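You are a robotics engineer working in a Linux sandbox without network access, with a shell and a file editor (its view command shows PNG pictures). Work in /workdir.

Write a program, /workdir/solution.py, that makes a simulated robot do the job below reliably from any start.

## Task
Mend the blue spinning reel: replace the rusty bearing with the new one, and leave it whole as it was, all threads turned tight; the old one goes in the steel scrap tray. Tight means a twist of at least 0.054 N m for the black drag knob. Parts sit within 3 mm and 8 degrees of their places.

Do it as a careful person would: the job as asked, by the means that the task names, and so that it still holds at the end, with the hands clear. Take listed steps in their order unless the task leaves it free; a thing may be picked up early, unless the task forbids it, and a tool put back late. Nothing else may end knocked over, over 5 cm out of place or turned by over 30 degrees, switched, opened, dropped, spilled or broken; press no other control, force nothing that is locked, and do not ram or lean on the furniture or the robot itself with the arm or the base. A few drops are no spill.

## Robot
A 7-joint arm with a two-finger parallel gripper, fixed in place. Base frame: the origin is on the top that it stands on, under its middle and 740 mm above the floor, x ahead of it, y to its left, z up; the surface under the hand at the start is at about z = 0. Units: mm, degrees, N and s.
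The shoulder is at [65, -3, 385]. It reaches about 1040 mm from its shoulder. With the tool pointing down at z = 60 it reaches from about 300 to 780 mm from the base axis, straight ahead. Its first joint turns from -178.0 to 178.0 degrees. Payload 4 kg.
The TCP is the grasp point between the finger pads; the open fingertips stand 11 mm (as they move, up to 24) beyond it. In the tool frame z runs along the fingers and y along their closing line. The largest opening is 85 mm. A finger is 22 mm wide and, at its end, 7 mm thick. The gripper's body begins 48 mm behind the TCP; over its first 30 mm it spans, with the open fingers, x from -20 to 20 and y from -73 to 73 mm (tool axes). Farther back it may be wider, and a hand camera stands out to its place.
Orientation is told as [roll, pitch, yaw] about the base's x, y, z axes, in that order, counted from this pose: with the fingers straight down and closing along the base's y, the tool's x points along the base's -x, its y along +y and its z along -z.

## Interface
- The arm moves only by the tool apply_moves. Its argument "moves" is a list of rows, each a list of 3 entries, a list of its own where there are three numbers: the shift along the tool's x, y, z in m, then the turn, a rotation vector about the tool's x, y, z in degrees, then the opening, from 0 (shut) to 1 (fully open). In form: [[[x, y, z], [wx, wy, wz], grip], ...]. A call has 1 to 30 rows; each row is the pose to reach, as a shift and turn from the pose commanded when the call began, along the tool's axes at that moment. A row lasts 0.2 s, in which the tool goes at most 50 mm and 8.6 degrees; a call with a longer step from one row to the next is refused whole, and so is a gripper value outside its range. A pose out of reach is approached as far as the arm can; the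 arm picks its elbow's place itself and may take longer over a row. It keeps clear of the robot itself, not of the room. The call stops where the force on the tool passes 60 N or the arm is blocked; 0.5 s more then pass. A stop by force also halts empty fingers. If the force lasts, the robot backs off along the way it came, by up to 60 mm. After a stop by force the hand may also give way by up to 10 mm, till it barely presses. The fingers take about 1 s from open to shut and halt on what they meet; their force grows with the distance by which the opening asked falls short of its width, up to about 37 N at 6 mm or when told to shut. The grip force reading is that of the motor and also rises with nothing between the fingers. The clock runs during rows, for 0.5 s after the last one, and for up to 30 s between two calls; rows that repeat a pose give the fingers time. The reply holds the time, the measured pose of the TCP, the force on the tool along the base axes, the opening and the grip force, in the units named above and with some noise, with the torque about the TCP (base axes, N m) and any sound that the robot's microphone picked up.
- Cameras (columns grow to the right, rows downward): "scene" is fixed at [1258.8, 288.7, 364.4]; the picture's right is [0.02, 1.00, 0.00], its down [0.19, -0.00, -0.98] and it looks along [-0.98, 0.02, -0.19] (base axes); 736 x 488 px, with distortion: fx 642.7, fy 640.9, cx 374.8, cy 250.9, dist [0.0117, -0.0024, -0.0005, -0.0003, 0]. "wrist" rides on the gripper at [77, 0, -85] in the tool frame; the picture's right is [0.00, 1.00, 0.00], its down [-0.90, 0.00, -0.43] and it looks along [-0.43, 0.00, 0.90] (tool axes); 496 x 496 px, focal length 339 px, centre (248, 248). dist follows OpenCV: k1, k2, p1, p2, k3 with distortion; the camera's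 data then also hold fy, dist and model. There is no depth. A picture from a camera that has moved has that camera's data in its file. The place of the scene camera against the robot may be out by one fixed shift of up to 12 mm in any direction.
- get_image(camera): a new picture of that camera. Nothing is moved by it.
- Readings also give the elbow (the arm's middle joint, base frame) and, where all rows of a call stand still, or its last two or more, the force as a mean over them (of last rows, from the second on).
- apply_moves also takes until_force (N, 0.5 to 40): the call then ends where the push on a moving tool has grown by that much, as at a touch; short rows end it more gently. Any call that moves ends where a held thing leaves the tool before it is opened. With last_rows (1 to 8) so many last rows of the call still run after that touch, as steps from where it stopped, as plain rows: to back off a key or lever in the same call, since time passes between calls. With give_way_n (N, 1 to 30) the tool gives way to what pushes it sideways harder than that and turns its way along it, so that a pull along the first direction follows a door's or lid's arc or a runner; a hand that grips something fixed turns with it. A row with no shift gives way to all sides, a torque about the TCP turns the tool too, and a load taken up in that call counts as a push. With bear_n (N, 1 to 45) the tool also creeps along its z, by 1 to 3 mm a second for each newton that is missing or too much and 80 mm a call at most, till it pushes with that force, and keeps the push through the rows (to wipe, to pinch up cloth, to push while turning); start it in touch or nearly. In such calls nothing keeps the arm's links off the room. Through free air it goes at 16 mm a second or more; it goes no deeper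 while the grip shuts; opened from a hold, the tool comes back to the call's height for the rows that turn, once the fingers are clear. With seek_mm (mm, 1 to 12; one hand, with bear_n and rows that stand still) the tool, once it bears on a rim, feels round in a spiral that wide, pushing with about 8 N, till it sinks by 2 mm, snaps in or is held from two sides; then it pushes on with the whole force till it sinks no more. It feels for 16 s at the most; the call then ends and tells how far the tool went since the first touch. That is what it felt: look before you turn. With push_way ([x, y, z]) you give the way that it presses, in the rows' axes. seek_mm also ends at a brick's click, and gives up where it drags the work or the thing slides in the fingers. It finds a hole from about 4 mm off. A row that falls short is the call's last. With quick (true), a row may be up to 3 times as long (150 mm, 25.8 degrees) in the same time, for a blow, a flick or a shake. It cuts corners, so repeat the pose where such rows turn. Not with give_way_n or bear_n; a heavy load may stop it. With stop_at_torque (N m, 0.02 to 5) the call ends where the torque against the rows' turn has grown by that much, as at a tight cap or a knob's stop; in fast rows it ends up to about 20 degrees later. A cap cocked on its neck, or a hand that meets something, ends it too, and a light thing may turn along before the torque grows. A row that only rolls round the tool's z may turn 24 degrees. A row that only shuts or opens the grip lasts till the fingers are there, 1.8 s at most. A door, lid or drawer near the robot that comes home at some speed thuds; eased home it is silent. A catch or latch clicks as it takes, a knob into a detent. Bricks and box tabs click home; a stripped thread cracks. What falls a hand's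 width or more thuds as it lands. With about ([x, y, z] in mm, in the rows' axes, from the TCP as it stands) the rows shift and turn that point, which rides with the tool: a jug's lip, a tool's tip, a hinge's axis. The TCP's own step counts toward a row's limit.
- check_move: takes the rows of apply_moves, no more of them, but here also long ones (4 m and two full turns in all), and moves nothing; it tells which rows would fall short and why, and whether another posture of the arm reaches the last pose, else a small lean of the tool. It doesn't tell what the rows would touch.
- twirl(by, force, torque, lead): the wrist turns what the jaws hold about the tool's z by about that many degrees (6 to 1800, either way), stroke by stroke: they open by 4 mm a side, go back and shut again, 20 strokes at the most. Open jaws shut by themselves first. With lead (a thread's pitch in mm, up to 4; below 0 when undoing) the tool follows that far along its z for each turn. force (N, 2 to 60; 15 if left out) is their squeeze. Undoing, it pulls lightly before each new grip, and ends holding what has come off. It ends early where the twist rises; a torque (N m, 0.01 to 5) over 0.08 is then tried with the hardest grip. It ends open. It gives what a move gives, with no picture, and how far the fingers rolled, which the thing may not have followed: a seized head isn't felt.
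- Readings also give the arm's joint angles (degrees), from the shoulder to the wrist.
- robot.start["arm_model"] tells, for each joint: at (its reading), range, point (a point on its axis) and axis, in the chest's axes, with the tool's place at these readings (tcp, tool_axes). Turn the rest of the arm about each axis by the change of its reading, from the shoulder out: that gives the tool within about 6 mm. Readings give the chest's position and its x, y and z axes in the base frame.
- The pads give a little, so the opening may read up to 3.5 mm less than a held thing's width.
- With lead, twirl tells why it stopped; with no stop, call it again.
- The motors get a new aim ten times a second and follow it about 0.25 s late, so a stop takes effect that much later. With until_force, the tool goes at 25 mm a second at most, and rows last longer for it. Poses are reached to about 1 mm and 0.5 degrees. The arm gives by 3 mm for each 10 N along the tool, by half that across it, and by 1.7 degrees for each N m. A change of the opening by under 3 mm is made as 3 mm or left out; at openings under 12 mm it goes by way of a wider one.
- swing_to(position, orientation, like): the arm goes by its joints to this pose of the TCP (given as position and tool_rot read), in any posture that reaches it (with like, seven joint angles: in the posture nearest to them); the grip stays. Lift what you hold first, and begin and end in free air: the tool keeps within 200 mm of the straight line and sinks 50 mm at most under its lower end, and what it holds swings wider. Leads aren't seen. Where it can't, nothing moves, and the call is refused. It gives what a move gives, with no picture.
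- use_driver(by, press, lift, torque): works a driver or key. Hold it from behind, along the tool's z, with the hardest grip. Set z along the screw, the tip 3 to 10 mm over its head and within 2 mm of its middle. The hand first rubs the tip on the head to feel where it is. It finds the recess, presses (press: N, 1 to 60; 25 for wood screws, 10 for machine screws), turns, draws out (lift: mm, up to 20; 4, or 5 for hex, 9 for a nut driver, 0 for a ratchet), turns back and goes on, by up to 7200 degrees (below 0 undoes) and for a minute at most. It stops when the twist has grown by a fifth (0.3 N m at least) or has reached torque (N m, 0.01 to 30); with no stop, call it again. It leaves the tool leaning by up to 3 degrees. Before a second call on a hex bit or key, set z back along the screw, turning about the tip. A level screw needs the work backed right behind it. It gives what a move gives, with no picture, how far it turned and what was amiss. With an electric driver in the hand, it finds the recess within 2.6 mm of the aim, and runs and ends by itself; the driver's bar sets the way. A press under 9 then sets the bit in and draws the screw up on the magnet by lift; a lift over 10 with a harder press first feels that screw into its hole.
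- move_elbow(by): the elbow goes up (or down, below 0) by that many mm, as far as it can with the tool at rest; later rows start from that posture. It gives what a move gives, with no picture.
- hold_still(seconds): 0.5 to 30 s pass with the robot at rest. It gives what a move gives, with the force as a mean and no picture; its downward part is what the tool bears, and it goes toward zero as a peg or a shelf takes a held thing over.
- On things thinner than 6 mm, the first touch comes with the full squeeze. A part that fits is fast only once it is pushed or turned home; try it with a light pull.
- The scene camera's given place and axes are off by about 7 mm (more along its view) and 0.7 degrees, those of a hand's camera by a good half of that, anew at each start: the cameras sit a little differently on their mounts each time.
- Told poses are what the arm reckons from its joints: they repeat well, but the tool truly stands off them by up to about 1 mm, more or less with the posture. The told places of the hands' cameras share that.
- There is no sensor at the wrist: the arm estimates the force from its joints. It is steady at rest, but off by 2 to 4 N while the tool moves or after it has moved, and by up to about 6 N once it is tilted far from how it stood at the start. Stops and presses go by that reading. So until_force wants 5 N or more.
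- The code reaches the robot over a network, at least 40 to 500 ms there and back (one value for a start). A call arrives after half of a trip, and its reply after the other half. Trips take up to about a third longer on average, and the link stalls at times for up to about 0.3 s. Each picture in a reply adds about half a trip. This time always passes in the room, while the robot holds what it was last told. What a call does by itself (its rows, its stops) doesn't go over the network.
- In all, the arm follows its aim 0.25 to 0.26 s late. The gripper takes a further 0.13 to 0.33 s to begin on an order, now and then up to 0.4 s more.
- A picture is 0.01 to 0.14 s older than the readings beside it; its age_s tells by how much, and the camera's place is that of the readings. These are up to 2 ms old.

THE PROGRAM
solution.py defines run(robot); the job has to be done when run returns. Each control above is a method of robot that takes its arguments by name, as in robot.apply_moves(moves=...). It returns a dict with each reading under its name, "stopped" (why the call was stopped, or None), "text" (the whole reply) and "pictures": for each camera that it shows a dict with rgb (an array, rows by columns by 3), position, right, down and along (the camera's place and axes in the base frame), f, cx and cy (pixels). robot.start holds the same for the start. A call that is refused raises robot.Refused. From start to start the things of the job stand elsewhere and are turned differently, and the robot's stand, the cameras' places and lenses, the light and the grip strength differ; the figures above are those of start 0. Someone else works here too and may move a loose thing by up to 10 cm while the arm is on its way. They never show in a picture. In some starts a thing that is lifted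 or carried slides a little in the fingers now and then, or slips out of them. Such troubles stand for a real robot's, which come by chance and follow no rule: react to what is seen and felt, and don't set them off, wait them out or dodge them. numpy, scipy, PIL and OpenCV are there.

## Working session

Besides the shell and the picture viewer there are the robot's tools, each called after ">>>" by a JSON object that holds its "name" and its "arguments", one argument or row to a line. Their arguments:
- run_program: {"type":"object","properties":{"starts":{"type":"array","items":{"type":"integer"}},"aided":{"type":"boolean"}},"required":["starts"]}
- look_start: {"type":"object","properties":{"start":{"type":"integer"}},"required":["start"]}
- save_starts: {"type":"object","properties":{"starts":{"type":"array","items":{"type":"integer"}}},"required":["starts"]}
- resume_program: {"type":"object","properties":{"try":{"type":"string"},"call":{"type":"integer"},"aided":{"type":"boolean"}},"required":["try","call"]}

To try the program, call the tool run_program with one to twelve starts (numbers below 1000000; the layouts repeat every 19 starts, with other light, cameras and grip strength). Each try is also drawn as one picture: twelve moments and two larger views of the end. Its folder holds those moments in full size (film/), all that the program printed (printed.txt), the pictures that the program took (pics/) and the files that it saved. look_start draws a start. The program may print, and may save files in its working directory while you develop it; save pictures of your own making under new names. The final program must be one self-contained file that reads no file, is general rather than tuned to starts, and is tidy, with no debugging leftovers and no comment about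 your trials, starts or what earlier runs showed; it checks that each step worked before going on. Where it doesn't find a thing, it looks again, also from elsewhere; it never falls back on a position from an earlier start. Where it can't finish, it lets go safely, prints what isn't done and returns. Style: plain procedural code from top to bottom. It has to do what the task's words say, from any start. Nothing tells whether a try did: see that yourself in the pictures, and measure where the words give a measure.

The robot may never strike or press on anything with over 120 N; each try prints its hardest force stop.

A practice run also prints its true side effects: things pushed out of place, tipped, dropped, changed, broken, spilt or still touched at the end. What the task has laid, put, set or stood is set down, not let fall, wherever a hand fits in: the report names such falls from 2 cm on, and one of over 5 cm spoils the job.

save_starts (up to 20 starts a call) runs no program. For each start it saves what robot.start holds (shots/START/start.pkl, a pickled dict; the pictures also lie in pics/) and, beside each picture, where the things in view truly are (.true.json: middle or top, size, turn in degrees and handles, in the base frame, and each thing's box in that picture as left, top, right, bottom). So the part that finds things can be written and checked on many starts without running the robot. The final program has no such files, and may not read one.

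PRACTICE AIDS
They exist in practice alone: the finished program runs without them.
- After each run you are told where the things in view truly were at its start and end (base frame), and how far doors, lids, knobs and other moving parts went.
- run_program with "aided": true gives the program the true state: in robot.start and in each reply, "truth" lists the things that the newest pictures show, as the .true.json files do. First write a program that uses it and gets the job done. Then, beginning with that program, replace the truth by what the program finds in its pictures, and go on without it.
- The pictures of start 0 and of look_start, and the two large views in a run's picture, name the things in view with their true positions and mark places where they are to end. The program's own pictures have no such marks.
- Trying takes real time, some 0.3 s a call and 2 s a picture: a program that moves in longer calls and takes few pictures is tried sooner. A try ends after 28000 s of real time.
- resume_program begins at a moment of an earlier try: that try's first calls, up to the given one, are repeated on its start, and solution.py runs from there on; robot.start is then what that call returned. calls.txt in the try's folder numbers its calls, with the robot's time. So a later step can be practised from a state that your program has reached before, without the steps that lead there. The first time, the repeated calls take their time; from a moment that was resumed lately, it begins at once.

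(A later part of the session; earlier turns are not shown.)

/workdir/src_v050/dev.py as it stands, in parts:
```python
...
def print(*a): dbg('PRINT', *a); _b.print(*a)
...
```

View /workdir/runs/051_start519/film.png

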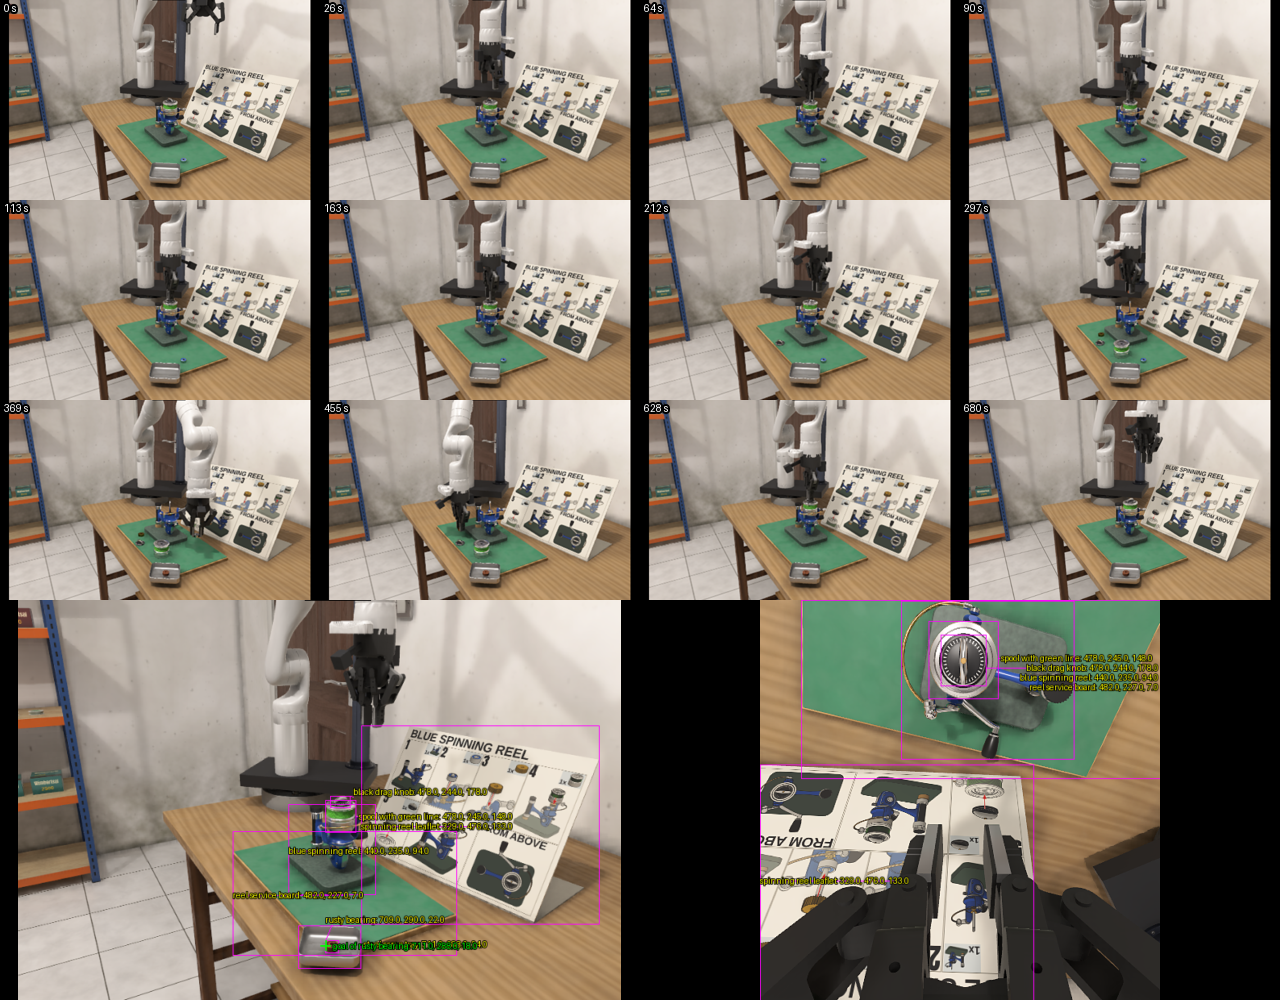

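```bash
cd /workdir && cat build.sh; echo ----; cat res.py; echo ----; cat mkres.py; echo ----; cat dev.py; echo ----; sed -n 530,660p solution.py; sed -n 1000,1100p solution.py; sed -n 1284,1352p solution.py
```

```text
#!/bin/bash
cd /workdir
if [ "$1" = final ]; then cat src/[a-e]_*.py | grep -v '#D$' > solution.py; else cat src/[a-e]_*.py src/dev.py $2 > solution.py; fi
python3 -c "import ast;ast.parse(open('solution.py').read())"
----

_run2 = run
def run(robot):
    start = dict(robot.start)
    start.setdefault("arm_model", {'point': [[60.0, 0.0, -128.3], [59.0, -5.3, 0.0], [172.0, -34.0, 175.2], [282.9, -52.0, 353.2], [440.1, 84.6, 343.3], [521.6, 151.9, 336.9], [521.7, 152.1, 169.4]]})
    start["arm_model"] = dict(start["arm_model"], at=start["joint angles"])
    class R:
        def __getattr__(s, n): return start if n == "start" else getattr(robot, n)
    _run2(R())
_attempt = attempt; _K = [0]
def attempt(step, *parts):
    _K[0] += 1
    if _K[0] == 1:
        S.links = np.array([420.788, 314.354, 309.7])
        S.shoulder = np.array([60.1, 0.1, 384.9])
        S.reel, S.board, S.tray, S.camera_error = np.array([489.057, 364.279, 181.0]), np.array([498.316, 379.429, 0.0]), np.array([281.232, 475.746, 150.0]), np.array([-0.499, 2.215, 1.986, -0.017, 0.075, 0.014])
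        S.places = {'drag knob': np.array([548.316, 459.429, 14.0]), 'spool': np.array([438.316, 469.429, 14.0]), 'click gear': np.array([358.316, 409.429, 14.0]), 'rusty bearing': np.array([286.427, 481.053, 18.0])}
        S.last_seen = dict(S.places); S.stack = ['new bearing']; S.grip = min(1.0, S.reply["width"] / 85); S.first_turns = {'drag knob': S.reel[2], 'spool': S.reel[2] + 20}
        pass
    if _K[0] > 6: _attempt(step, *parts)
_attempt3 = attempt
def stand(name, spot):
    lie, part = find_part(name), PARTS[name]
    slide, bite = between_pads(52.5, 3.0, 0)
    point = lie.face + (part["hold"] - part["face"]) * UP
    pose = choose_pose(point, part["width"], part["opening"], [(60 - abs(l), y, l, *between_pads(l, d, 0)) for y in range(0, 360, 10) for l in (60, -60, 52.5, -52.5, 45, -45) for d in (3.0, 1.5)], (name,))
    dbg("STAGE", pose)
    come_before(point + pose.offset, pose.yaw, pose.lean, 55, part["opening"]); reach_for(point + pose.offset)
    close_on(name, lie.face[2] - part["face"], square=False)
    reach_for(S.aim + 2 * UP); reach_for(S.aim - 50 * hand_axes(S.yaw, S.lean)[:, 2], 9.0); withdraw()
    p2 = spot + (part["radius"] + 0.5) * UP
    pose = choose_pose(p2 + 7 * UP, part["width"], part["opening"], [(0, y, pose.lean - 88 * np.sign(pose.lean), pose.slide, pose.bite) for y in range(0, 360, 15)], (name,))
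    dbg("STAGE", pose)
    come_before(p2 + pose.offset + 10 * UP, pose.yaw, pose.lean, 45); lower(p2 + pose.offset, 6, 4); let_go(); withdraw()
def shift(name, spot):
    pick_up(name); part = PARTS[name]
    yaw = working_yaw(); pos = spot + S.held.drop * UP
    come_before(pos + 7 * UP, yaw, 0.0, 45); lower(pos, 7, 8); let_go(); withdraw()
def attempt(step, *parts):
    if step is fit and parts == ("click gear",):
        stand("click gear", S.places["click gear"].copy())
    if step is screw_on:
        shift("drag knob", at_height(placed((40, 156, 0), S.reel), 0))
    _attempt3(step, *parts)
----
"""mkres.py run pic first_step 'extra python'  -> res.py, a harness that resumes the job at a step"""
import sys, pickle, numpy as np, re
run, n, first, extra = sys.argv[1], int(sys.argv[2]), int(sys.argv[3]), (sys.argv[4] if len(sys.argv) > 4 else 'pass')
d = pickle.load(open(f'runs/{run}/p{n:03d}.pkl', 'rb'))
s = int(run.split('start')[1].split('_')[0]) % 19
st = pickle.load(open(f'shots/{s}/start.pkl', 'rb'))
L = lambda a: 'np.array(%r)' % np.round(np.array(a, float), 3).tolist()
stack = {1: 4, 2: 3, 3: 2, 4: 1, 5: 0, 6: 1, 7: 2, 8: 3}[first]
stack = (['rusty bearing' if first < 5 else 'new bearing', 'click gear', 'spool', 'drag knob'])[:stack]
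joints = np.array(st['arm_model']['point']) + st['chest position']
open('res.py', 'w').write(f'''
_run2 = run
def run(robot):
    start = dict(robot.start)
    start.setdefault("arm_model", {dict(point=np.array(st['arm_model']['point']).tolist())!r})
    start["arm_model"] = dict(start["arm_model"], at=start["joint angles"])
    class R:
        def __getattr__(s, n): return start if n == "start" else getattr(robot, n)
    _run2(R())
_attempt = attempt; _K = [0]
def attempt(step, *parts):
    _K[0] += 1
    if _K[0] == 1:
        S.links = {L(np.linalg.norm(np.diff([*joints[1::2], st["position"]], axis=0), axis=1))}
        S.shoulder = {L([*joints[0][:2], joints[1][2]])}
        S.reel, S.board, S.tray, S.camera_error = {L(d['reel'])}, {L(d['board'])}, {L(d['tray'])}, {L(d['error'])}
        S.places = {{{', '.join('%r: %s' % (k, L(v)) for k, v in d['places'].items())}}}
        S.last_seen = dict(S.places); S.stack = {stack!r}; S.grip = min(1.0, S.reply["width"] / 85); S.first_turns = {{'drag knob': S.reel[2], 'spool': S.reel[2] + 20}}
        {extra}
    if _K[0] > {first}: _attempt(step, *parts)
''')
----
----


# ---------------------------------------------------------------- moving

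def take_in(reply, as_aim=False):
    """Keep a reply's readings; after a stop, the pose that it tells is the commanded one."""
    S.reply = reply
    if "leant on" in reply["text"]:
        print("Warning: the arm leant on something.")
    S.position = np.array(reply["position"], float)
    S.axes = Rotation.from_euler("xyz", reply["tool_rot"], degrees=True).as_matrix() @ hand_axes(0)
    if as_aim or reply["stopped"]:
        S.aim, S.aim_axes = S.position.copy(), S.axes
    wound = bearing_of(S.position - S.shoulder) + 180 + reply["joint angles"][6]
    S.yaw = wound + wrap(bearing_of(S.aim_axes[:, 1]) - 90 - wound)
    S.lean = float(np.degrees(np.arcsin(S.aim_axes[2, 0])))
    if S.held and S.grip == 0 and reply["width"] < S.held.width - 3:
        S.lost, S.held = S.held.name, None
        S.last_seen[S.lost] = at_height(S.position, BOARD_TOP)
        raise Setback(f"the {S.lost} slipped out of the fingers")
    return reply


def send(poses, **options):
    """One call through a list of (position, axes); tells whether it was stopped."""
    rows, turn = [], np.zeros(3)
    for position, axes in poses:
        before, turn = turn, Rotation.from_matrix(S.aim_axes.T @ axes).as_rotvec(degrees=True)
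        if np.linalg.norm(turn - before) > 180:              # keep counting on past half a turn
            turn *= 1 - 360 / np.linalg.norm(turn)
        rows.append([(S.aim_axes.T @ (position - S.aim) / 1000).tolist(), turn.tolist(), S.grip])
    reply = S.robot.apply_moves(moves=rows, **options)
    S.aim, S.aim_axes = poses[-1]
    return bool(take_in(reply)["stopped"])


def follow(way, **options):
    """Go through rows of x, y, z, yaw and lean; tells whether it was stopped."""
    poses = [(row[:3], hand_axes(*row[3:])) for row in way]
    return any(send(poses[first:first + 30], **options) for first in range(0, len(poses), 30))


def glide(position, yaw=None, lean=None, step=35.0, turn=7.5, **options):
    """Go straight to a pose by step mm and turn degrees a row; tells whether it was stopped."""
    start = np.array([*S.aim, S.yaw, S.lean])
    end = np.array([*position, S.yaw if yaw is None else yaw, S.lean if lean is None else lean])
    count = int(np.ceil(max(np.linalg.norm((end - start)[:3]) / step, np.linalg.norm((end - start)[3:]) / turn, 1)))
    return follow(np.linspace(start, end, count + 1)[1:], **options)


def move(position, yaw=None, lean=None, step=35.0):
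    """Go to a pose through free air, and make sure that the hand is there."""
    yaw, lean = S.yaw if yaw is None else yaw, S.lean if lean is None else lean
    for _ in range(3):
        if glide(position, yaw, lean, step):
            raise Setback("the hand met something on its way")
        miss = np.linalg.norm(S.position - position)
        askew = Rotation.from_matrix(S.axes.T @ hand_axes(yaw, lean)).magnitude()
        if miss < 1.4 and askew < np.radians(0.6):
            return
        take_in(S.reply, as_aim=True)
    if miss > 4 or askew > np.radians(2):
        raise Setback("the arm does not reach its aim")


def feel(distance, force=6.0, step=4.0, way=None):
    """Go along the fingers, or another way, till a touch; tells how much of the distance is left."""
    way = hand_axes(S.yaw, S.lean)[:, 2] if way is None else way
    start, end = S.position, S.aim + distance * way
    stopped = glide(end, step=step, until_force=force)
    return abs(distance) - abs((S.position - start) @ way) if stopped else 0.0


def set_grip(opening):
    S.grip = opening / 85
    send([(S.aim, S.aim_axes)])
    return S.reply["width"]


def withdraw():
    """Back out the way the hand came in, till it and what it holds are over everything."""
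    if S.entry is not None and S.aim[2] < S.entry[2] - 3:
        move(S.entry, step=25)
    S.entry = None
    if S.aim[2] < travel_height() - 3:
        move(within_reach(at_height(S.aim, travel_height())), lean=0.0, step=25)


def raise_elbow():
    """The elbow wanders sideways as the hand turns to and fro; bring it back up."""
    if abs(S.reply["joint angles"][2]) > 55:
        take_in(S.robot.move_elbow(by=250))


def within_reach(position, lean_axes=hand_axes(0)):
    """The position, drawn in toward the robot as far as the arm needs."""
    inward = -heading(bearing_of(position - S.shoulder))
    for shift in range(0, 400, 5):
        if reachable(position + shift * inward, lean_axes):
            return position + shift * inward
    return position


def travel(position, yaw, lean=0.0):
    """Go over everything to a pose that is itself over everything."""
    withdraw()
    raise_elbow()
    if abs(S.lean) > 2:
        move(within_reach(S.aim), lean=0.0)
    if S.held:                                               # parts come to and from the shaft over the reel's open side
        near, far = sorted((at_height(end, 0) - at_height(S.reel, 0) for end in (S.aim, position)), key=np.linalg.norm)
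        angle = wrap(bearing_of(far) - S.reel[2] + 45)
        if np.linalg.norm(near) < 30 < np.linalg.norm(far) and abs(angle) > 60:
            move(at_height(S.reel, S.aim[2]) + 90 * heading(S.reel[2] - 45 + np.sign(angle) * 50))
    move(within_reach(position) if lean else position, unwound(position, yaw), 0.0)
    if lean:
        move(position, lean=lean)


def come_before(position, yaw, lean, distance, opening=None):
    """Bring the hand to where it has a distance left to go along its fingers to a pose."""
    top, entry = way_in(position, yaw, lean)
    travel(top, yaw)
    if opening:
        set_grip(opening)
    if lean or np.linalg.norm((top - entry)[:2]) > 3:
        move(entry, lean=lean, step=25)
        S.entry = entry
    move(position - distance * hand_axes(yaw, lean)[:, 2], step=25)




def working_yaw():
    """The yaw at which the fingers close along the reel, between the arms of its rotor."""
    shaft = at_height(S.reel, 0)
    yaws = [S.reel[2] + 90, S.reel[2] - 90]
    return unwound(shaft, yaws[0] if abs(wrist_angle(shaft, yaws[0])) < 125 else yaws[1])


def top_part():
    return S.stack[-1] if S.stack else "collar"


def top_face():
    """The middle of the face of the top part on the shaft."""
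    return at_height(S.reel, PARTS[top_part()]["seat"] + PARTS[top_part()]["face"] + S.rise)


def sight_shaft(yaw):
    """Look at the top part on the shaft and take the shaft's place from it; None if it is not there."""
    for slant in (18, 4):
        travel(view_pose(top_face(), TRAVEL_Z, yaw, slant), yaw)
        picture = snap()
        _, face = fit_face([picture], top_part(), top_face(), 14)
        if is_part([picture], top_part(), face, np.eye(3)):
            S.reel[:2] = face[:2]
            return picture
    return None


def find_shaft(yaw):
    """As sight_shaft, but looks for the reel anew if it is not where it was."""
    picture = sight_shaft(yaw)
    if picture is None and find_reel(S.reel):
        picture = sight_shaft(yaw)
    if picture is None:
        raise Setback(f"the {top_part()} was not seen on the reel")
    return picture


def height_on_shaft(name, below):
    """How far a part is over its seat, from two views; None if the part below it is the top one."""
    face = at_height(S.reel, PARTS[name]["seat"] + PARTS[name]["face"])
    pictures, yaw = [], S.yaw if abs(wrist_angle(face, S.yaw)) < 130 else working_yaw()
    for slant in (24, -2):
        travel(view_pose(face, TRAVEL_Z + 10, yaw, slant), yaw)
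        pictures.append(snap())
    score, found = fit_face(pictures, name, face, 5, np.arange(-6, SHAFT_TOP + 6 - PARTS[name]["seat"], 1.0))
    rival, _ = fit_face(pictures, below, at_height(face, PARTS[below]["seat"] + PARTS[below]["face"]), 5)
    return found[2] - face[2] if score > rival and is_part(pictures, name, found, np.eye(3)) else None


def face_in_hand(picture):
    """The middle of the held part's face, or None if it does not sit square in the fingers."""
    name = S.held.name
    centre = S.position + (PARTS[name]["face"] - S.held.drop) * UP
    score, face = fit_face([dict(picture, clear=np.ones_like(picture["clear"]))], name, centre, 7)
    return face if score > 0.3 else None


# ---------------------------------------------------------------- handling parts

def close_on(name, underside, width=None, square=True):
    """Shut the fingers on a part whose underside is at a height, and check that they hold it."""
    width = PARTS[name]["width"] if width is None else width
    found = set_grip(0)
    if abs(found - width) > (2.5 if square else 4.0):
        set_grip(max(found + 12, PARTS[name]["opening"]))
        raise Setback(f"the fingers closed to {found} mm and missed the {name}")
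    S.held = SimpleNamespace(name=name, width=found, drop=S.position[2] - underside, square=square,
                             lean=0.0, slide=0.0, bite=3.0, hold=PARTS[name]["hold"], offset=np.zeros(3))
    S.places.pop(name, None)


def let_go():
    name, width = S.held.name, S.held.width
    S.held = None
    S.parked_at[name] = S.yaw
    set_grip(max(width + 11, PARTS[name]["opening"] - 4))


def reach_for(position, force=7.0, tries=2):
    """Go straight to a position by feel; tells whether nothing was in the way."""
    for _ in range(tries):
        distance = np.linalg.norm(position - S.aim)
        if distance < 1 or feel(distance, force, way=(position - S.aim) / distance) < 1.5:
            return True
    return False


def lower(position, early, late):
    """Come down to a touch that is due between early mm over and late mm under a position."""
    if not reach_for(position + early * UP, 8.0, 3):
        return False
    for _ in range(3):
        if feel(S.aim[2] - position[2] + late, 5.5, 1.5, -UP) == 0 or S.position[2] < position[2] + 1.5:
            break
    return True


def slant_to(lie, yaw, lean):
def grip_position():
    """Where the TCP stands to grip the top part on the shaft."""
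    part = PARTS[top_part()]
    return at_height(S.reel, part["seat"] + S.rise + part["hold"] - 3 + tip_reach(part["width"]))


def grip_top_part(yaw):
    """Bring the open fingers down round the top part on the shaft, and shut them."""
    name, position = top_part(), grip_position()
    come_before(position, yaw, 0.0, max(14, SHAFT_TOP + 32 - position[2]), PARTS[name]["opening"])
    if not reach_for(position):
        raise Setback(f"the fingers met something beside the {name}")
    close_on(name, PARTS[name]["seat"] + S.rise)


def lift_off_shaft():
    """Draw the held part up off the shaft; tells whether it came."""
    for _ in range(3):
        if feel(S.aim[2] - S.held.drop - SHAFT_TOP - 6, 7.0) < 1:
            S.stack.pop()
            S.rise = 0.0
            return True
    return False


def turn_strokes():
    """The yaws between which the hand turns the knob, half a turn apart."""
    middle = bearing_of(at_height(S.reel, 0) - S.shoulder) + 180
    return middle - 90, middle + 90


def grip_fin():
    """Look at the knob on the shaft and take hold of its fin."""
    low, high = turn_strokes()
    picture = find_shaft(S.yaw if low <= S.yaw <= high else low + 90)
    fin = fin_direction(picture, top_face())
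    S.first_turns.setdefault("drag knob", fin)
    grip_top_part(low + (fin - low) % 180)


def regrip_fin(yaw):
    """Open wider than the fin is long, turn the empty hand by half a turn to yaw, and grip again."""
    S.held = None
    set_grip(46)
    raise_elbow()
    if glide(grip_position(), yaw, 0.0, turn=13):
        raise Setback("the hand met something while it turned back")
    close_on("drag knob", PARTS["drag knob"]["seat"] + S.rise)


def turn_knob(yaw, turn, press=0.0, **options):
    """Turn the held knob about the shaft to a yaw, following its thread; tells whether it was stopped."""
    start, z = S.yaw, S.position[2] - press
    shaft = S.aim + S.aim_axes @ S.held.offset
    yaws = np.linspace(start, yaw, int(np.ceil(abs(yaw - start) / turn)) + 1)
    way = [[*at_height(shaft - hand_axes(a) @ S.held.offset, z + THREAD_PITCH * (a - start) / 360), a, 0.0] for a in yaws]
    stopped = follow(np.array(way), **options)
    S.rise = float(np.clip(S.rise + THREAD_PITCH * (S.yaw - start) / 360, 0, THREAD_LENGTH))
    return stopped


def knob_is_free():
    """Pull lightly: a knob that is on its thread holds the hand back."""
    before = S.position[2]
    glide(at_height(S.aim, before + 2.6))
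    return S.position[2] - before > 0.8


def unscrew_knob():cat: dev.py: No such file or directory
```

```bash
cd /workdir && sed -n 255,312p runs/051_start519/calls.txt | tr '\n' ';'; echo; echo; sed -n 280,345p runs/051_start512/calls.txt | tr '\n' ';'; ls runs/051_start519/pics | tail -12
```

```text
255 492.9 s get_image;256 496.1 s apply_moves;257 496.5 s get_image;258 498.4 s apply_moves;259 500.8 s apply_moves;260 502.5 s apply_moves;261 504.9 s apply_moves;262 506.6 s apply_moves;263 507.0 s get_image;264 508.3 s apply_moves;265 509.6 s apply_moves;266 512.7 s apply_moves;267 515.6 s apply_moves;268 517.8 s apply_moves;269 519.3 s apply_moves;270 520.8 s apply_moves;271 521.9 s apply_moves;272 522.3 s get_image;273 524.0 s apply_moves;274 524.3 s get_image;275 530.0 s apply_moves;276 530.5 s get_image;277 532.5 s apply_moves;278 532.9 s get_image;279 535.2 s apply_moves;280 535.6 s get_image;281 538.6 s apply_moves;282 540.5 s apply_moves;283 542.6 s apply_moves;284 543.0 s get_image;285 544.4 s apply_moves;286 547.5 s apply_moves;287 547.9 s get_image;288 549.8 s apply_moves;289 551.7 s apply_moves;290 553.4 s apply_moves;291 555.7 s apply_moves;292 557.8 s apply_moves;293 558.3 s get_image;294 559.7 s apply_moves;295 561.1 s apply_moves;296 564.3 s apply_moves;297 569.0 s apply_moves;298 570.1 s apply_moves;299 572.4 s apply_moves;300 576.1 s apply_moves;301 578.2 s apply_moves;302 581.3 s apply_moves;303 583.2 s apply_moves;304 586.9 s apply_moves;305 588.9 s apply_moves;306 593.3 s apply_moves;307 595.0 s apply_moves;308 598.8 s apply_moves;309 600.7 s apply_moves;310 604.7 s apply_moves;311 606.7 s apply_moves;312 610.4 s apply_moves;

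280 428.2 s apply_moves;281 428.2 s get_image;282 429.5 s apply_moves;283 429.6 s get_image;284 434.7 s apply_moves;285 435.5 s apply_moves;286 435.6 s get_image;287 437.2 s apply_moves;288 437.3 s get_image;289 439.0 s apply_moves;290 439.1 s get_image;291 442.5 s apply_moves;292 444.1 s apply_moves;293 445.9 s apply_moves;294 446.0 s get_image;295 446.9 s apply_moves;296 449.7 s apply_moves;297 449.8 s get_image;298 451.2 s apply_moves;299 452.6 s apply_moves;300 454.0 s apply_moves;301 456.0 s apply_moves;302 457.1 s apply_moves;303 459.5 s apply_moves;304 459.6 s get_image;305 460.5 s apply_moves;306 461.5 s apply_moves;307 463.4 s apply_moves;308 469.6 s apply_moves;309 470.4 s apply_moves;310 471.4 s apply_moves;311 473.0 s apply_moves;312 476.5 s apply_moves;313 478.3 s apply_moves;314 485.1 s apply_moves;315 486.7 s apply_moves;316 490.1 s apply_moves;317 491.7 s apply_moves;318 495.3 s apply_moves;319 496.9 s apply_moves;320 500.3 s apply_moves;321 502.1 s apply_moves;322 506.1 s apply_moves;323 507.7 s apply_moves;324 511.1 s apply_moves;325 512.7 s apply_moves;326 516.3 s apply_moves;327 517.9 s apply_moves;328 521.2 s apply_moves;329 523.0 s apply_moves;330 527.4 s apply_moves;331 529.0 s apply_moves;332 532.4 s apply_moves;333 534.2 s apply_moves;334 537.8 s apply_moves;335 539.4 s apply_moves;336 542.8 s apply_moves;337 544.6 s apply_moves;338 548.2 s apply_moves;339 549.8 s apply_moves;340 553.2 s apply_moves;341 554.8 s apply_moves;342 561.8 s apply_moves;343 566.8 s apply_moves;344 568.2 s apply_moves;345 571.6 s apply_moves;324_wrist.json
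324_wrist.png
328_wrist.json
328_wrist.png
331_wrist.json
331_wrist.png
337_wrist.json
337_wrist.png
385_wrist.json
385_wrist.png
387_wrist.json
387_wrist.png
```

```bash
cd /workdir && cat > probe_knob.py <<'EOF'
import numpy as np
def show(tag, r):
    print(tag, 't', r['time'], 'pos', r['position'], 'rot', r['tool_rot'], 'F', r['contact_force'], 'T', r['torque'], 'w', r['width'], r['stopped'])
def truth(robot):
    r = robot.get_image(camera='scene')
    r2 = robot.get_image(camera='wrist')
    for rr in (r, r2):
        t = rr.get('truth')
        if t is None: print('no truth'); continue
        items = t if isinstance(t, list) else [t]
        for x in items:
            s = str(x)
            if 'knob' in s or 'spool' in s: print('   ', s[:420])
def run(robot):
    show('start', robot.start)
    truth(robot)
    for i in range(6):
        r = robot.apply_moves(moves=[[[0,0,0],[0,0,0.75],0],[[0,0,0],[0,0,1.5],0]])
        r = robot.hold_still(seconds=0.5); show(f'on {1.5*(i+1)}', r)
        if r['torque'][2] > 0.9: break
    truth(robot)
EOF
cp probe_knob.py solution.py
```

```text
(no output)
```

>>> {"name": "resume_program", "arguments": {
  "try": "051_start519",
  "call": 333,
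  "aided": true
}}

```text
start 519: the program ran to its end; ended at 690 s after 16 calls; force stops 0; side effects: drag knob is still touched; picture: runs/052_start519/film.png
truly, at the start (base frame, mm): new bearing middle [619.0, 327.0, 18.0], turned 10.0 degrees; spool with green line middle [477.0, 244.0, 148.0], turned 45.0 degrees; black drag knob middle [477.0, 244.0, 177.0], turned 45.0 degrees; scrap top [711.0, 288.0, 18.0], turned -79.0 degrees; spinning reel leaflet middle [329.0, 476.0, 133.0], turned 56.0 degrees; blue spinning reel middle [439.0, 234.0, 94.0], turned 45.0 degrees; reel service board middle [481.0, 226.0, 7.0], turned 45.0 degrees
truly, at the end (base frame, mm): spool with green line middle [478.0, 245.0, 148.0], turned 45.0 degrees; black drag knob middle [478.0, 244.0, 178.0], turned -40.0 degrees; rusty bearing middle [709.0, 290.0, 22.0], turned 105.0 degrees; scrap top [711.0, 288.0, 18.0], turned -79.0 degrees; blue spinning reel middle [440.0, 235.0, 94.0], turned 45.0 degrees; reel service board middle [482.0, 227.0, 7.0], turned 45.0 degrees; spinning reel leaflet middle [329.0, 476.0, 133.0], turned 56.0 degrees; steel scrap tray middle [711.0, 288.0, 24.0], turned -79.0 degrees
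start t 670.9 pos [477.9, 244.5, 202.3] rot [0.0, -0.1, 148.8] F [0.0, 0.5, 0.9] T [0.2, 0.12, 0.38] w 6.5 None
    {'name': 'spool with green line', 'centre': [478.0, 245.0, 148.0], 'size': [57.0, 55.0, 47.0], 'yaw': 45.0, 'tilt': 0, 'foot_top_z': [125.0, 172.0]}
    {'name': 'black drag knob', 'centre': [478.0, 244.0, 178.0], 'size': [35.0, 35.0, 16.0], 'yaw': -31.0, 'tilt': 0, 'foot_top_z': [170.0, 186.0]}
    {'name': 'spool with green line', 'centre': [478.0, 245.0, 148.0], 'size': [57.0, 55.0, 47.0], 'yaw': 45.0, 'tilt': 0, 'foot_top_z': [125.0, 172.0]}
    {'name': 'black drag knob', 'centre': [478.0, 244.0, 178.0], 'size': [35.0, 35.0, 16.0], 'yaw': -31.0, 'tilt': 0, 'foot_top_z': [170.0, 186.0]}
on 1.5 t 674.8 pos [477.9, 244.5, 202.3] rot [0.0, -0.1, 147.3] F [-0.6, 1.0, 0.5] T [0.07, -0.12, 0.22] w 6.5 None
on 3.0 t 677.5 pos [477.9, 244.5, 202.3] rot [0.0, -0.1, 145.9] F [-0.2, 0.7, 0.7] T [0.22, 0.07, 0.02] w 6.5 None
on 4.5 t 680.1 pos [477.9, 244.4, 202.3] rot [0.0, -0.1, 144.1] F [-0.1, 0.7, 0.7] T [0.24, 0.08, -0.04] w 6.5 None
on 6.0 t 682.9 pos [477.9, 244.4, 202.3] rot [0.0, -0.1, 142.7] F [0.0, 1.9, 1.3] T [-0.04, -0.04, 0.11] w 6.5 None
on 7.5 t 685.5 pos [477.9, 244.4, 202.3] rot [0.0, -0.1, 141.2] F [-0.7, 0.9, 1.7] T [0.14, -0.17, 0.03] w 6.5 None
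on 9.0 t 688.2 pos [477.9, 244.4, 202.3] rot [0.0, -0.1, 139.8] F [0.4, 1.3, 1.8] T [0.06, -0.06, 0.11] w 6.5 None
    {'name': 'spool with green line', 'centre': [478.0, 245.0, 148.0], 'size': [57.0, 55.0, 47.0], 'yaw': 45.0, 'tilt': 0, 'foot_top_z': [125.0, 172.0]}
    {'name': 'black drag knob', 'centre': [478.0, 244.0, 178.0], 'size': [35.0, 35.0, 16.0], 'yaw': -40.0, 'tilt': 0, 'foot_top_z': [170.0, 186.0]}
    {'name': 'spool with green line', 'centre': [478.0, 245.0, 148.0], 'size': [57.0, 55.0, 47.0], 'yaw': 45.0, 'tilt': 0, 'foot_top_z': [125.0, 172.0]}
    {'name': 'black drag knob', 'centre': [478.0, 244.0, 178.0], 'size': [35.0, 35.0, 16.0], 'yaw': -40.0, 'tilt': 0, 'foot_top_z': [170.0, 186.0]}
```

```bash
cd /workdir && cp final_v050.py solution.py && cmp solution.py final_v050.py && echo restored
```

```text
restored
```

```bash
cd /workdir && cp probe_knob.py solution.py; cat src/dev.py | head -80; ls runs | awk -F_ '{print $1}' | uniq -c | tr '\n' ';'; echo; grep -l -i "torque\|twist" runs/00*/printed.txt runs/01[0-2]*/printed.txt | head -20
```

```text
# ======== development wrapper
import pickle as _pk, time as _tm, traceback as _tb
np.set_printoptions(suppress=True, precision=2, linewidth=220)
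_LOG = open('log.txt', 'w'); _N = [0]; _T0 = _tm.time(); _T = {}
def _f(x):
    if isinstance(x, (float, np.floating)): return '%.2f' % x
    if isinstance(x, SimpleNamespace): return ' '.join(f'{k}={_f(v)}' for k, v in vars(x).items())
    return str(x)
import builtins as _b
def dbg(*a): _b.print(*[_f(x) for x in a], file=_LOG, flush=True)
def print(*a): dbg('PRINT', *a); _b.print(*a)
def keep(p):
    _N[0] += 1
    d = {k: v for k, v in p.items() if k not in ('rgb', 'clear')}
    d.update(rgb=cv2.imencode('.png', p['rgb'].round().astype(np.uint8))[1], clear=cv2.imencode('.png', p['clear'])[1], tcp=S.position, axes=S.axes, held=vars(S.held) if S.held else None, truth=_T.get('t'), reel=None if S.reel is None else S.reel.copy(), board=S.board, tray=S.tray, places=dict(S.places))
    _pk.dump(d, open('p%03d.pkl' % _N[0], 'wb'))
    dbg('PIC', _N[0], ' | '.join('%s %s t%s y%s' % (t['name'].split()[-1] if 'bear' not in t['name'] and 'spool' not in t['name'] else t['name'].split()[0], t['centre'], t['tilt'], t['yaw']) for t in _T.get('t') or [] if 'centre' in t and not t['name'].startswith(('reel s', 'spinning'))).replace('.0', ''))
class _Wrap:
    def __init__(s, r): s.r = r; s.start = r.start; s.Refused = r.Refused
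    def __getattr__(s, n):
        def call(**k):
            try: r = getattr(s.r, n)(**k)
            except s.r.Refused as e: dbg('REFUSED', n, e); raise
            _T['t'] = r.get('truth')
            if n != 'get_image':
                o = {a: b for a, b in k.items() if a != 'moves'}
                dbg('   .', n[:5], len(k.get('moves', [])), o or '', r['time'], '(%d)' % (_tm.time() - _T0), r['position'], r['tool_rot'], 'F', r['contact_force'], 'Tz', r['torque'][2], 'w', r['width'], 'j', [round(r['joint angles'][i]) for i in (0, 2, 6)])
                std = ('time','position','tool_rot','contact_force','torque','width','grip_force','joint angles','elbow','chest','joints allow','mean force')
                ex = [l for l in r['text'].split('\n') if not l.startswith(std)]
                if ex: dbg('     >>', ' | '.join(ex).replace("the force on the tool changed by as much as was asked; the commanded pose now lies on the row's line, as far along as the tool got", 'touch')[:300])
            return r
        return call
_run = run
def run(robot):
    t = _tm.process_time(); t1 = _tm.time()
    try: _run(_Wrap(robot))
    except Exception: dbg(_tb.format_exc()); raise
    finally: dbg('CPU', _tm.process_time() - t, 'wall', _tm.time() - t1)
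      1 002;      1 003;      1 004;      1 005;      1 006;      1 007;      1 008;      1 009;      1 010;      1 011;      1 012;      2 013;      4 014;     12 015;     12 016;      1 017;      1 018;     12 019;     12 020;     12 021;     12 022;      1 023;      1 024;      1 025;     12 026;      1 027;      1 028;      1 029;      1 030;      1 031;      1 032;      1 033;      1 034;      1 035;     12 036;     12 037;      1 038;      1 040;      1 041;      1 042;     12 044;      1 045;      1 046;      1 047;      1 048;      1 049;     12 050;     12 051;      1 052;
runs/003_start0/printed.txt
```

>>> {"name": "resume_program", "arguments": {
  "try": "051_start512",
  "call": 355,
  "aided": true
}}

```text
start 512: the program ran to its end; ended at 600 s after 6 calls; force stops 0; side effects: drag knob is still touched; picture: runs/053_start512/film.png
truly, at the start (base frame, mm): new bearing middle [364.0, 534.0, 4.0], turned -161.0 degrees; spool with green line middle [490.0, 365.0, 148.0], turned 180.0 degrees; black drag knob middle [490.0, 365.0, 177.0], turned 180.0 degrees; scrap top [448.0, 506.0, 18.0], turned -168.0 degrees; spinning reel leaflet middle [581.0, 84.0, 133.0], turned 173.0 degrees
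truly, at the end (base frame, mm): spool with green line middle [490.0, 365.0, 148.0], turned 180.0 degrees; black drag knob middle [490.0, 365.0, 177.0], turned -104.0 degrees; rusty bearing middle [449.0, 513.0, 21.0], turned -166.0 degrees; scrap top [448.0, 509.0, 17.0], turned -168.0 degrees; blue spinning reel middle [524.0, 345.0, 94.0], turned 180.0 degrees; reel service board middle [500.0, 380.0, 7.0], turned 180.0 degrees; steel scrap tray middle [448.0, 511.0, 23.0], turned -168.0 degrees; spinning reel leaflet middle [581.0, 84.0, 133.0], turned 173.0 degrees
start t 597.3 pos [490.1, 364.5, 201.2] rot [0.0, 0.0, -105.2] F [-0.1, -1.8, 3.4] T [0.14, -0.26, 0.86] w 6.8 None
    {'name': 'spool with green line', 'centre': [490.0, 365.0, 148.0], 'size': [57.0, 55.0, 47.0], 'yaw': -180.0, 'tilt': 0, 'foot_top_z': [125.0, 172.0]}
    {'name': 'black drag knob', 'centre': [490.0, 365.0, 177.0], 'size': [35.0, 35.0, 16.0], 'yaw': -104.0, 'tilt': 0, 'foot_top_z': [169.0, 185.0]}
    {'name': 'spool with green line', 'centre': [490.0, 365.0, 148.0], 'size': [57.0, 55.0, 47.0], 'yaw': -180.0, 'tilt': 0, 'foot_top_z': [125.0, 172.0]}
    {'name': 'black drag knob', 'centre': [490.0, 365.0, 177.0], 'size': [35.0, 35.0, 16.0], 'yaw': -104.0, 'tilt': 0, 'foot_top_z': [169.0, 185.0]}
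on 1.5 t 599.6 pos [490.1, 364.6, 201.2] rot [0.1, 0.0, -106.3] F [-0.2, -1.5, 3.1] T [0.07, -0.29, 1.04] w 7.2 None
    {'name': 'spool with green line', 'centre': [490.0, 365.0, 148.0], 'size': [57.0, 55.0, 47.0], 'yaw': 180.0, 'tilt': 0, 'foot_top_z': [125.0, 172.0]}
    {'name': 'black drag knob', 'centre': [490.0, 365.0, 177.0], 'size': [35.0, 35.0, 16.0], 'yaw': -104.0, 'tilt': 0, 'foot_top_z': [169.0, 185.0]}
    {'name': 'spool with green line', 'centre': [490.0, 365.0, 148.0], 'size': [57.0, 55.0, 47.0], 'yaw': 180.0, 'tilt': 0, 'foot_top_z': [125.0, 172.0]}
    {'name': 'black drag knob', 'centre': [490.0, 365.0, 177.0], 'size': [35.0, 35.0, 16.0], 'yaw': -104.0, 'tilt': 0, 'foot_top_z': [169.0, 185.0]}
```

```bash
cd /workdir && cp final_v050.py solution.py && cmp solution.py final_v050.py && echo restored
```

```text
restored
```

```bash
cd /workdir && cat runs/003_start0/printed.txt | cut -c1-220 | tail -40; ls runs/*/log.txt | wc -l; for r in 044_start0 $(ls runs | grep ^044 | head -3); do [ -f runs/$r/log.txt ] && { echo == $r; grep -B14 "is tight" runs/$r/log.txt | cut -c1-220; }; done
```

```text
go t 61.3 p [407.2, 315.2, 215.5] [0.0, -0.1, -135.1] F [0.3, -0.9, 0.7] T [-0.06, -0.06, -0.11] w 24.0 gf 0.0 stop None []
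touch t 64.9 p [407.0, 314.3, 198.8] [0.0, -0.1, -135.1] F [-0.4, 0.3, 0.6] T [-0.15, -0.04, -0.06] w 24.0 gf 0.0 stop stopped in row 15: the force on the tool changed by as much as was asked; the commanded pose now lies
     >> stopped in row 15: the force on the tool changed by as much as was asked; the commanded pose now lies on the row's line, as far along as the tool got
still t 66.0 p [407.0, 314.3, 198.8] [0.0, -0.1, -135.1] F [-0.4, 0.3, 0.3] T [-0.15, -0.05, -0.05] w 24.0 gf 0.0 stop None []
     >> mean force: [-0.43, 0.31, 0.41]
go t 66.8 p [407.0, 315.6, 214.5] [0.0, -0.1, -135.1] F [-1.2, 0.3, -0.9] T [-0.07, -0.21, -0.11] w 24.0 gf 0.1 stop None []
go t 68.2 p [407.1, 314.5, 215.5] [0.0, -0.1, -134.6] F [-1.1, 0.7, -1.0] T [-0.09, -0.17, -0.04] w 38.1 gf 0.1 stop None []
go t 69.0 p [407.3, 315.7, 214.7] [-0.3, 0.3, -135.1] F [-0.1, -0.5, -0.4] T [0.02, -0.07, -0.04] w 38.1 gf 0.0 stop None []
touch t 72.9 p [407.5, 315.1, 195.1] [-0.3, 0.2, -135.1] F [0.8, -0.7, 0.6] T [0.03, 0.09, -0.02] w 38.1 gf 0.4 stop stopped in row 16: the force on the tool changed by as much as was asked; the commanded pose now lies o
     >> stopped in row 16: the force on the tool changed by as much as was asked; the commanded pose now lies on the row's line, as far along as the tool got
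still t 74.1 p [407.4, 315.2, 195.2] [-0.3, 0.3, -135.1] F [0.8, -0.5, 0.3] T [0.04, 0.08, -0.03] w 38.1 gf 0.0 stop None []
     >> mean force: [0.87, -0.62, 0.37]
go t 74.9 p [406.7, 315.1, 214.9] [-0.3, 0.3, -135.1] F [-0.6, 0.0, -0.7] T [0.0, -0.13, -0.18] w 38.1 gf 0.0 stop None []
go t 76.2 p [406.9, 315.0, 214.6] [0.0, -0.1, -135.1] F [-1.6, -0.2, -1.6] T [-0.03, -0.25, -0.21] w 46.1 gf 0.0 stop None []
go t 77.1 p [406.9, 315.0, 214.7] [0.0, -0.1, -135.1] F [-1.6, -0.2, -1.5] T [-0.04, -0.25, -0.21] w 46.1 gf 0.1 stop None []
touch t 81.4 p [407.5, 315.1, 193.4] [0.0, -0.1, -135.1] F [-0.5, 0.0, 0.9] T [0.1, -0.05, -0.09] w 46.1 gf 0.1 stop stopped in row 17: the force on the tool changed by as much as was asked; the commanded pose now lies o
     >> stopped in row 17: the force on the tool changed by as much as was asked; the commanded pose now lies on the row's line, as far along as the tool got
still t 82.5 p [407.5, 315.1, 193.5] [0.0, 0.0, -135.1] F [-0.6, 0.0, 0.5] T [0.1, -0.07, -0.1] w 46.1 gf 0.2 stop None []
     >> mean force: [-0.44, 0.0, 0.56]
go t 83.4 p [406.4, 315.0, 215.0] [0.0, 0.0, -135.1] F [-0.5, -0.3, -1.3] T [0.05, -0.07, -0.15] w 46.1 gf 0.1 stop None []
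go t 84.7 p [407.6, 315.0, 214.6] [0.0, 0.0, -135.1] F [-0.3, -0.1, -1.6] T [-0.02, -0.01, -0.13] w 24.0 gf 0.0 stop None []
go t 85.6 p [406.7, 315.0, 214.8] [0.0, 0.0, -134.6] F [-0.6, -0.9, -0.6] T [0.08, -0.1, -0.11] w 24.0 gf 0.2 stop None []
go t 86.4 p [407.3, 314.5, 202.1] [0.0, -0.1, -135.1] F [0.6, 0.1, 0.3] T [-0.08, 0.04, -0.01] w 24.0 gf 0.1 stop None []
go t 87.2 p [406.9, 315.7, 202.5] [0.0, 0.0, -135.1] F [0.9, 0.3, 0.0] T [-0.18, 0.16, -0.11] w 24.0 gf 0.1 stop None []
grip t 88.7 p [407.3, 315.2, 202.3] [0.1, 0.0, -135.1] F [1.9, -0.7, -1.1] T [-0.36, -0.03, -0.06] w 6.4 gf 36.9 stop None []
     >> mean force: [1.34, -0.01, -0.71]
time: 88.7
position: [407.3, 315.2, 202.3]
tool_rot: [0.1, 0.0, -135.1]
contact_force: [1.9, -0.7, -1.1]
mean force: [1.34, -0.01, -0.71]
torque: [-0.36, -0.03, -0.06]
width: 6.4
grip_force: 36.9
joint angles: [56.0, 36.0, 21.1, 99.3, -16.4, 47.8, 17.4]
elbow: [204.0, 203.0, 724.1]
joints allow a turn about the tool's z of: [230.0, -230.0]
chest position: [0.1, 0.0, 384.7]
chest axes: [[1.0, 0.0, 0.0], [0.0, 1.0, 0.0], [0.0, 0.0, 1.0]]
[{'name': 'new bearing', 'centre': [489.0, 397.0, 18.0], 'size': [20.0, 20.0, 9.0], 'yaw': 172.0, 'tilt': 0, 'foot_top_z': [14.0, 23.0]}, {'name': 'spool with green line', 'centre': [407.0, 315.0, 148.0], 'size': [57.0, 
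122
== 044_start1004
   . apply 15 {'stop_at_torque': 0.3} 607.00 (944) [489.4, 364.3, 201.6] [0.1, 0.0, 130.2] F [2.2, -3.4, -1.0] Tz 0.22 w 6.40 j [51, 20, -78]
   . apply 1  608.60 (946) [488.9, 365.1, 201.6] [0.2, 0.0, 130.4] F [0.7, -0.3, -0.9] Tz 0.13 w 46.00 j [51, 20, -78]
   . apply 14  612.40 (949) [489.2, 364.6, 201.9] [-0.3, 0.1, -49.6] F [0.4, 1.2, -1.7] Tz 0.09 w 46.00 j [27, -25, 75]
   . apply 1  614.10 (951) [488.7, 365.2, 201.7] [-0.2, 0.0, -49.5] F [1.4, 1.6, -1.3] Tz 0.11 w 6.40 j [27, -25, 75]
   . apply 30 {'stop_at_torque': 0.3} 621.70 (973) [490.3, 364.5, 201.3] [-0.1, 0.0, -165.7] F [2.6, 1.8, -1.0] Tz 0.24 w 6.40 j [42, 4, -24]
   . apply 16 {'stop_at_torque': 0.3} 625.70 (984) [489.9, 363.8, 201.1] [0.1, 0.1, 130.4] F [1.7, -1.2, -0.2] Tz 0.14 w 6.40 j [51, 20, -78]
   . apply 1  627.50 (986) [489.6, 364.7, 201.0] [0.1, 0.1, 130.4] F [0.1, 0.9, -0.7] Tz 0.01 w 46.00 j [51, 20, -78]
   . apply 14  631.20 (988) [488.6, 364.4, 201.7] [-0.2, 0.2, -49.4] F [-1.5, 1.0, -1.0] Tz 0.10 w 46.00 j [27, -26, 75]
   . apply 1  633.20 (991) [489.2, 364.6, 201.3] [-0.2, 0.2, -49.4] F [-0.9, 0.7, -1.3] Tz 0.07 w 6.40 j [27, -26, 75]
   . apply 30 {'stop_at_torque': 0.3} 642.40 (1012) [489.6, 364.5, 201.0] [0.0, 0.1, -165.5] F [0.1, 0.7, -1.0] Tz 0.26 w 6.40 j [42, 4, -24]
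   . apply 16 {'stop_at_torque': 0.3} 644.30 (1016) [489.5, 364.5, 201.0] [0.1, 0.1, -179.4] F [0.9, -1.1, -0.6] Tz 0.45 w 6.90 j [44, 7, -35]
     >> stopped in row 6: the torque grew by the amount asked; the commanded pose is now the measured one
   . hold_ 0 {'seconds': 0.5} 645.60 (1019) [489.5, 364.5, 201.0] [0.1, 0.0, -179.4] F [0.6, -1.1, -0.6] Tz 0.47 w 6.90 j [44, 7, -35]
twist 180.60 0.40 0.07 6.90 0.00
PRINT The drag knob is tight: 0.40 N m.
== 044_start125
   . apply 14  611.00 (1051) [620.5, 103.3, 201.4] [0.0, 0.0, -79.3] F [0.3, -0.7, 0.3] Tz -0.10 w 45.80 j [0, -20, 78]
   . apply 1  612.90 (1054) [619.6, 103.3, 201.6] [-0.2, 0.1, -79.5] F [-1.9, -0.1, 0.8] Tz -0.03 w 6.30 j [0, -20, 78]
   . apply 30 {'stop_at_torque': 0.3} 619.80 (1083) [620.8, 102.1, 201.3] [-0.2, 0.1, 164.4] F [0.3, -3.7, -0.3] Tz -0.03 w 6.30 j [16, 11, -19]
   . apply 16 {'stop_at_torque': 0.3} 623.80 (1101) [620.0, 101.5, 201.0] [0.1, 0.1, 100.1] F [-1.4, -1.7, 0.7] Tz -0.08 w 6.30 j [24, 27, -74]
   . apply 1  625.50 (1105) [620.5, 103.2, 200.9] [0.0, -0.1, 100.3] F [1.5, 0.2, 0.4] Tz -0.05 w 45.80 j [24, 27, -74]
   . apply 14  629.10 (1108) [620.8, 102.4, 201.3] [-0.2, 0.2, -79.4] F [-0.5, 0.1, 0.0] Tz -0.08 w 45.80 j [0, -20, 79]
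   . apply 1  630.90 (1112) [620.0, 102.6, 201.0] [-0.4, 0.2, -79.6] F [-2.8, -0.7, 0.5] Tz -0.10 w 6.30 j [0, -20, 78]
   . apply 30 {'stop_at_torque': 0.3} 635.00 (1130) [620.3, 103.0, 200.7] [-0.2, -0.1, -133.9] F [-0.4, -1.2, 1.7] Tz -0.03 w 6.60 j [8, -5, 33]
     >> stopped in row 17: the torque grew by the amount asked; the commanded pose is now the measured one
   . hold_ 0 {'seconds': 0.5} 636.60 (1137) [620.3, 103.0, 200.7] [-0.2, -0.1, -134.0] F [-0.3, -1.1, 1.6] Tz 0.06 w 6.60 j [8, -5, 33]
twist 226.10 0.06 -0.10 6.60 0.00
   . apply 2  637.90 (1141) [620.4, 103.0, 200.7] [-0.2, -0.1, -135.0] F [0.1, -1.3, 0.8] Tz 0.36 w 7.30 j [8, -5, 32]
   . hold_ 0 {'seconds': 0.5} 639.20 (1147) [620.4, 103.0, 200.7] [-0.2, -0.1, -135.1] F [0.3, -1.1, 0.9] Tz 0.31 w 7.30 j [8, -5, 32]
twist 224.60 0.31 -0.10 7.30 0.00
PRINT The drag knob is tight: 0.31 N m.
== 044_start133
   . apply 14  681.60 (1034) [406.3, 315.5, 201.6] [0.0, -0.1, -47.7] F [-0.4, 0.1, 1.7] Tz 0.01 w 46.00 j [20, -35, 65]
   . apply 1  683.40 (1037) [406.5, 315.8, 201.6] [0.0, -0.1, -47.9] F [-0.2, 0.3, 1.8] Tz -0.01 w 6.40 j [20, -35, 65]
   . apply 30 {'stop_at_torque': 0.3} 690.20 (1060) [407.4, 315.6, 201.2] [0.1, -0.1, -164.0] F [4.0, -0.9, 2.2] Tz 0.00 w 6.40 j [40, -3, -28]
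   . apply 16 {'stop_at_torque': 0.3} 694.30 (1072) [407.2, 314.8, 201.0] [0.1, 0.0, 131.9] F [3.3, -1.8, 0.8] Tz -0.08 w 6.40 j [52, 14, -80]
   . apply 1  695.90 (1075) [406.5, 316.0, 201.0] [0.1, 0.0, 132.1] F [1.9, 0.1, 0.5] Tz -0.03 w 46.00 j [52, 14, -80]
   . apply 14  699.50 (1077) [406.3, 315.5, 201.6] [0.2, 0.1, -47.6] F [-0.7, -0.8, 1.2] Tz -0.07 w 46.00 j [20, -35, 65]
   . apply 1  701.30 (1080) [406.5, 315.3, 201.8] [0.1, 0.1, -47.9] F [-0.9, -1.1, 1.2] Tz -0.05 w 6.40 j [20, -35, 65]
   . apply 30 {'stop_at_torque': 0.3} 707.40 (1104) [406.8, 315.4, 201.5] [0.0, 0.0, -134.9] F [1.9, -0.3, 1.3] Tz 0.07 w 6.80 j [35, -11, -5]
     >> stopped in row 25: the torque grew by the amount asked; the commanded pose is now the measured one
   . hold_ 0 {'seconds': 0.5} 708.80 (1109) [406.8, 315.4, 201.5] [0.0, 0.0, -134.9] F [1.8, -0.3, 1.4] Tz 0.08 w 6.80 j [35, -11, -5]
twist 225.10 0.08 -0.05 6.80 0.01
   . apply 2  710.00 (1113) [406.8, 315.5, 201.5] [0.0, 0.0, -136.2] F [2.0, -1.3, 1.9] Tz 0.35 w 7.20 j [35, -11, -6]
   . hold_ 0 {'seconds': 0.5} 711.30 (1118) [406.8, 315.5, 201.5] [0.1, -0.1, -136.2] F [2.2, -0.8, 1.9] Tz 0.33 w 7.20 j [35, -11, -6]
twist 223.60 0.33 -0.05 7.20 0.01
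PRINT The drag knob is tight: 0.33 N m.
```

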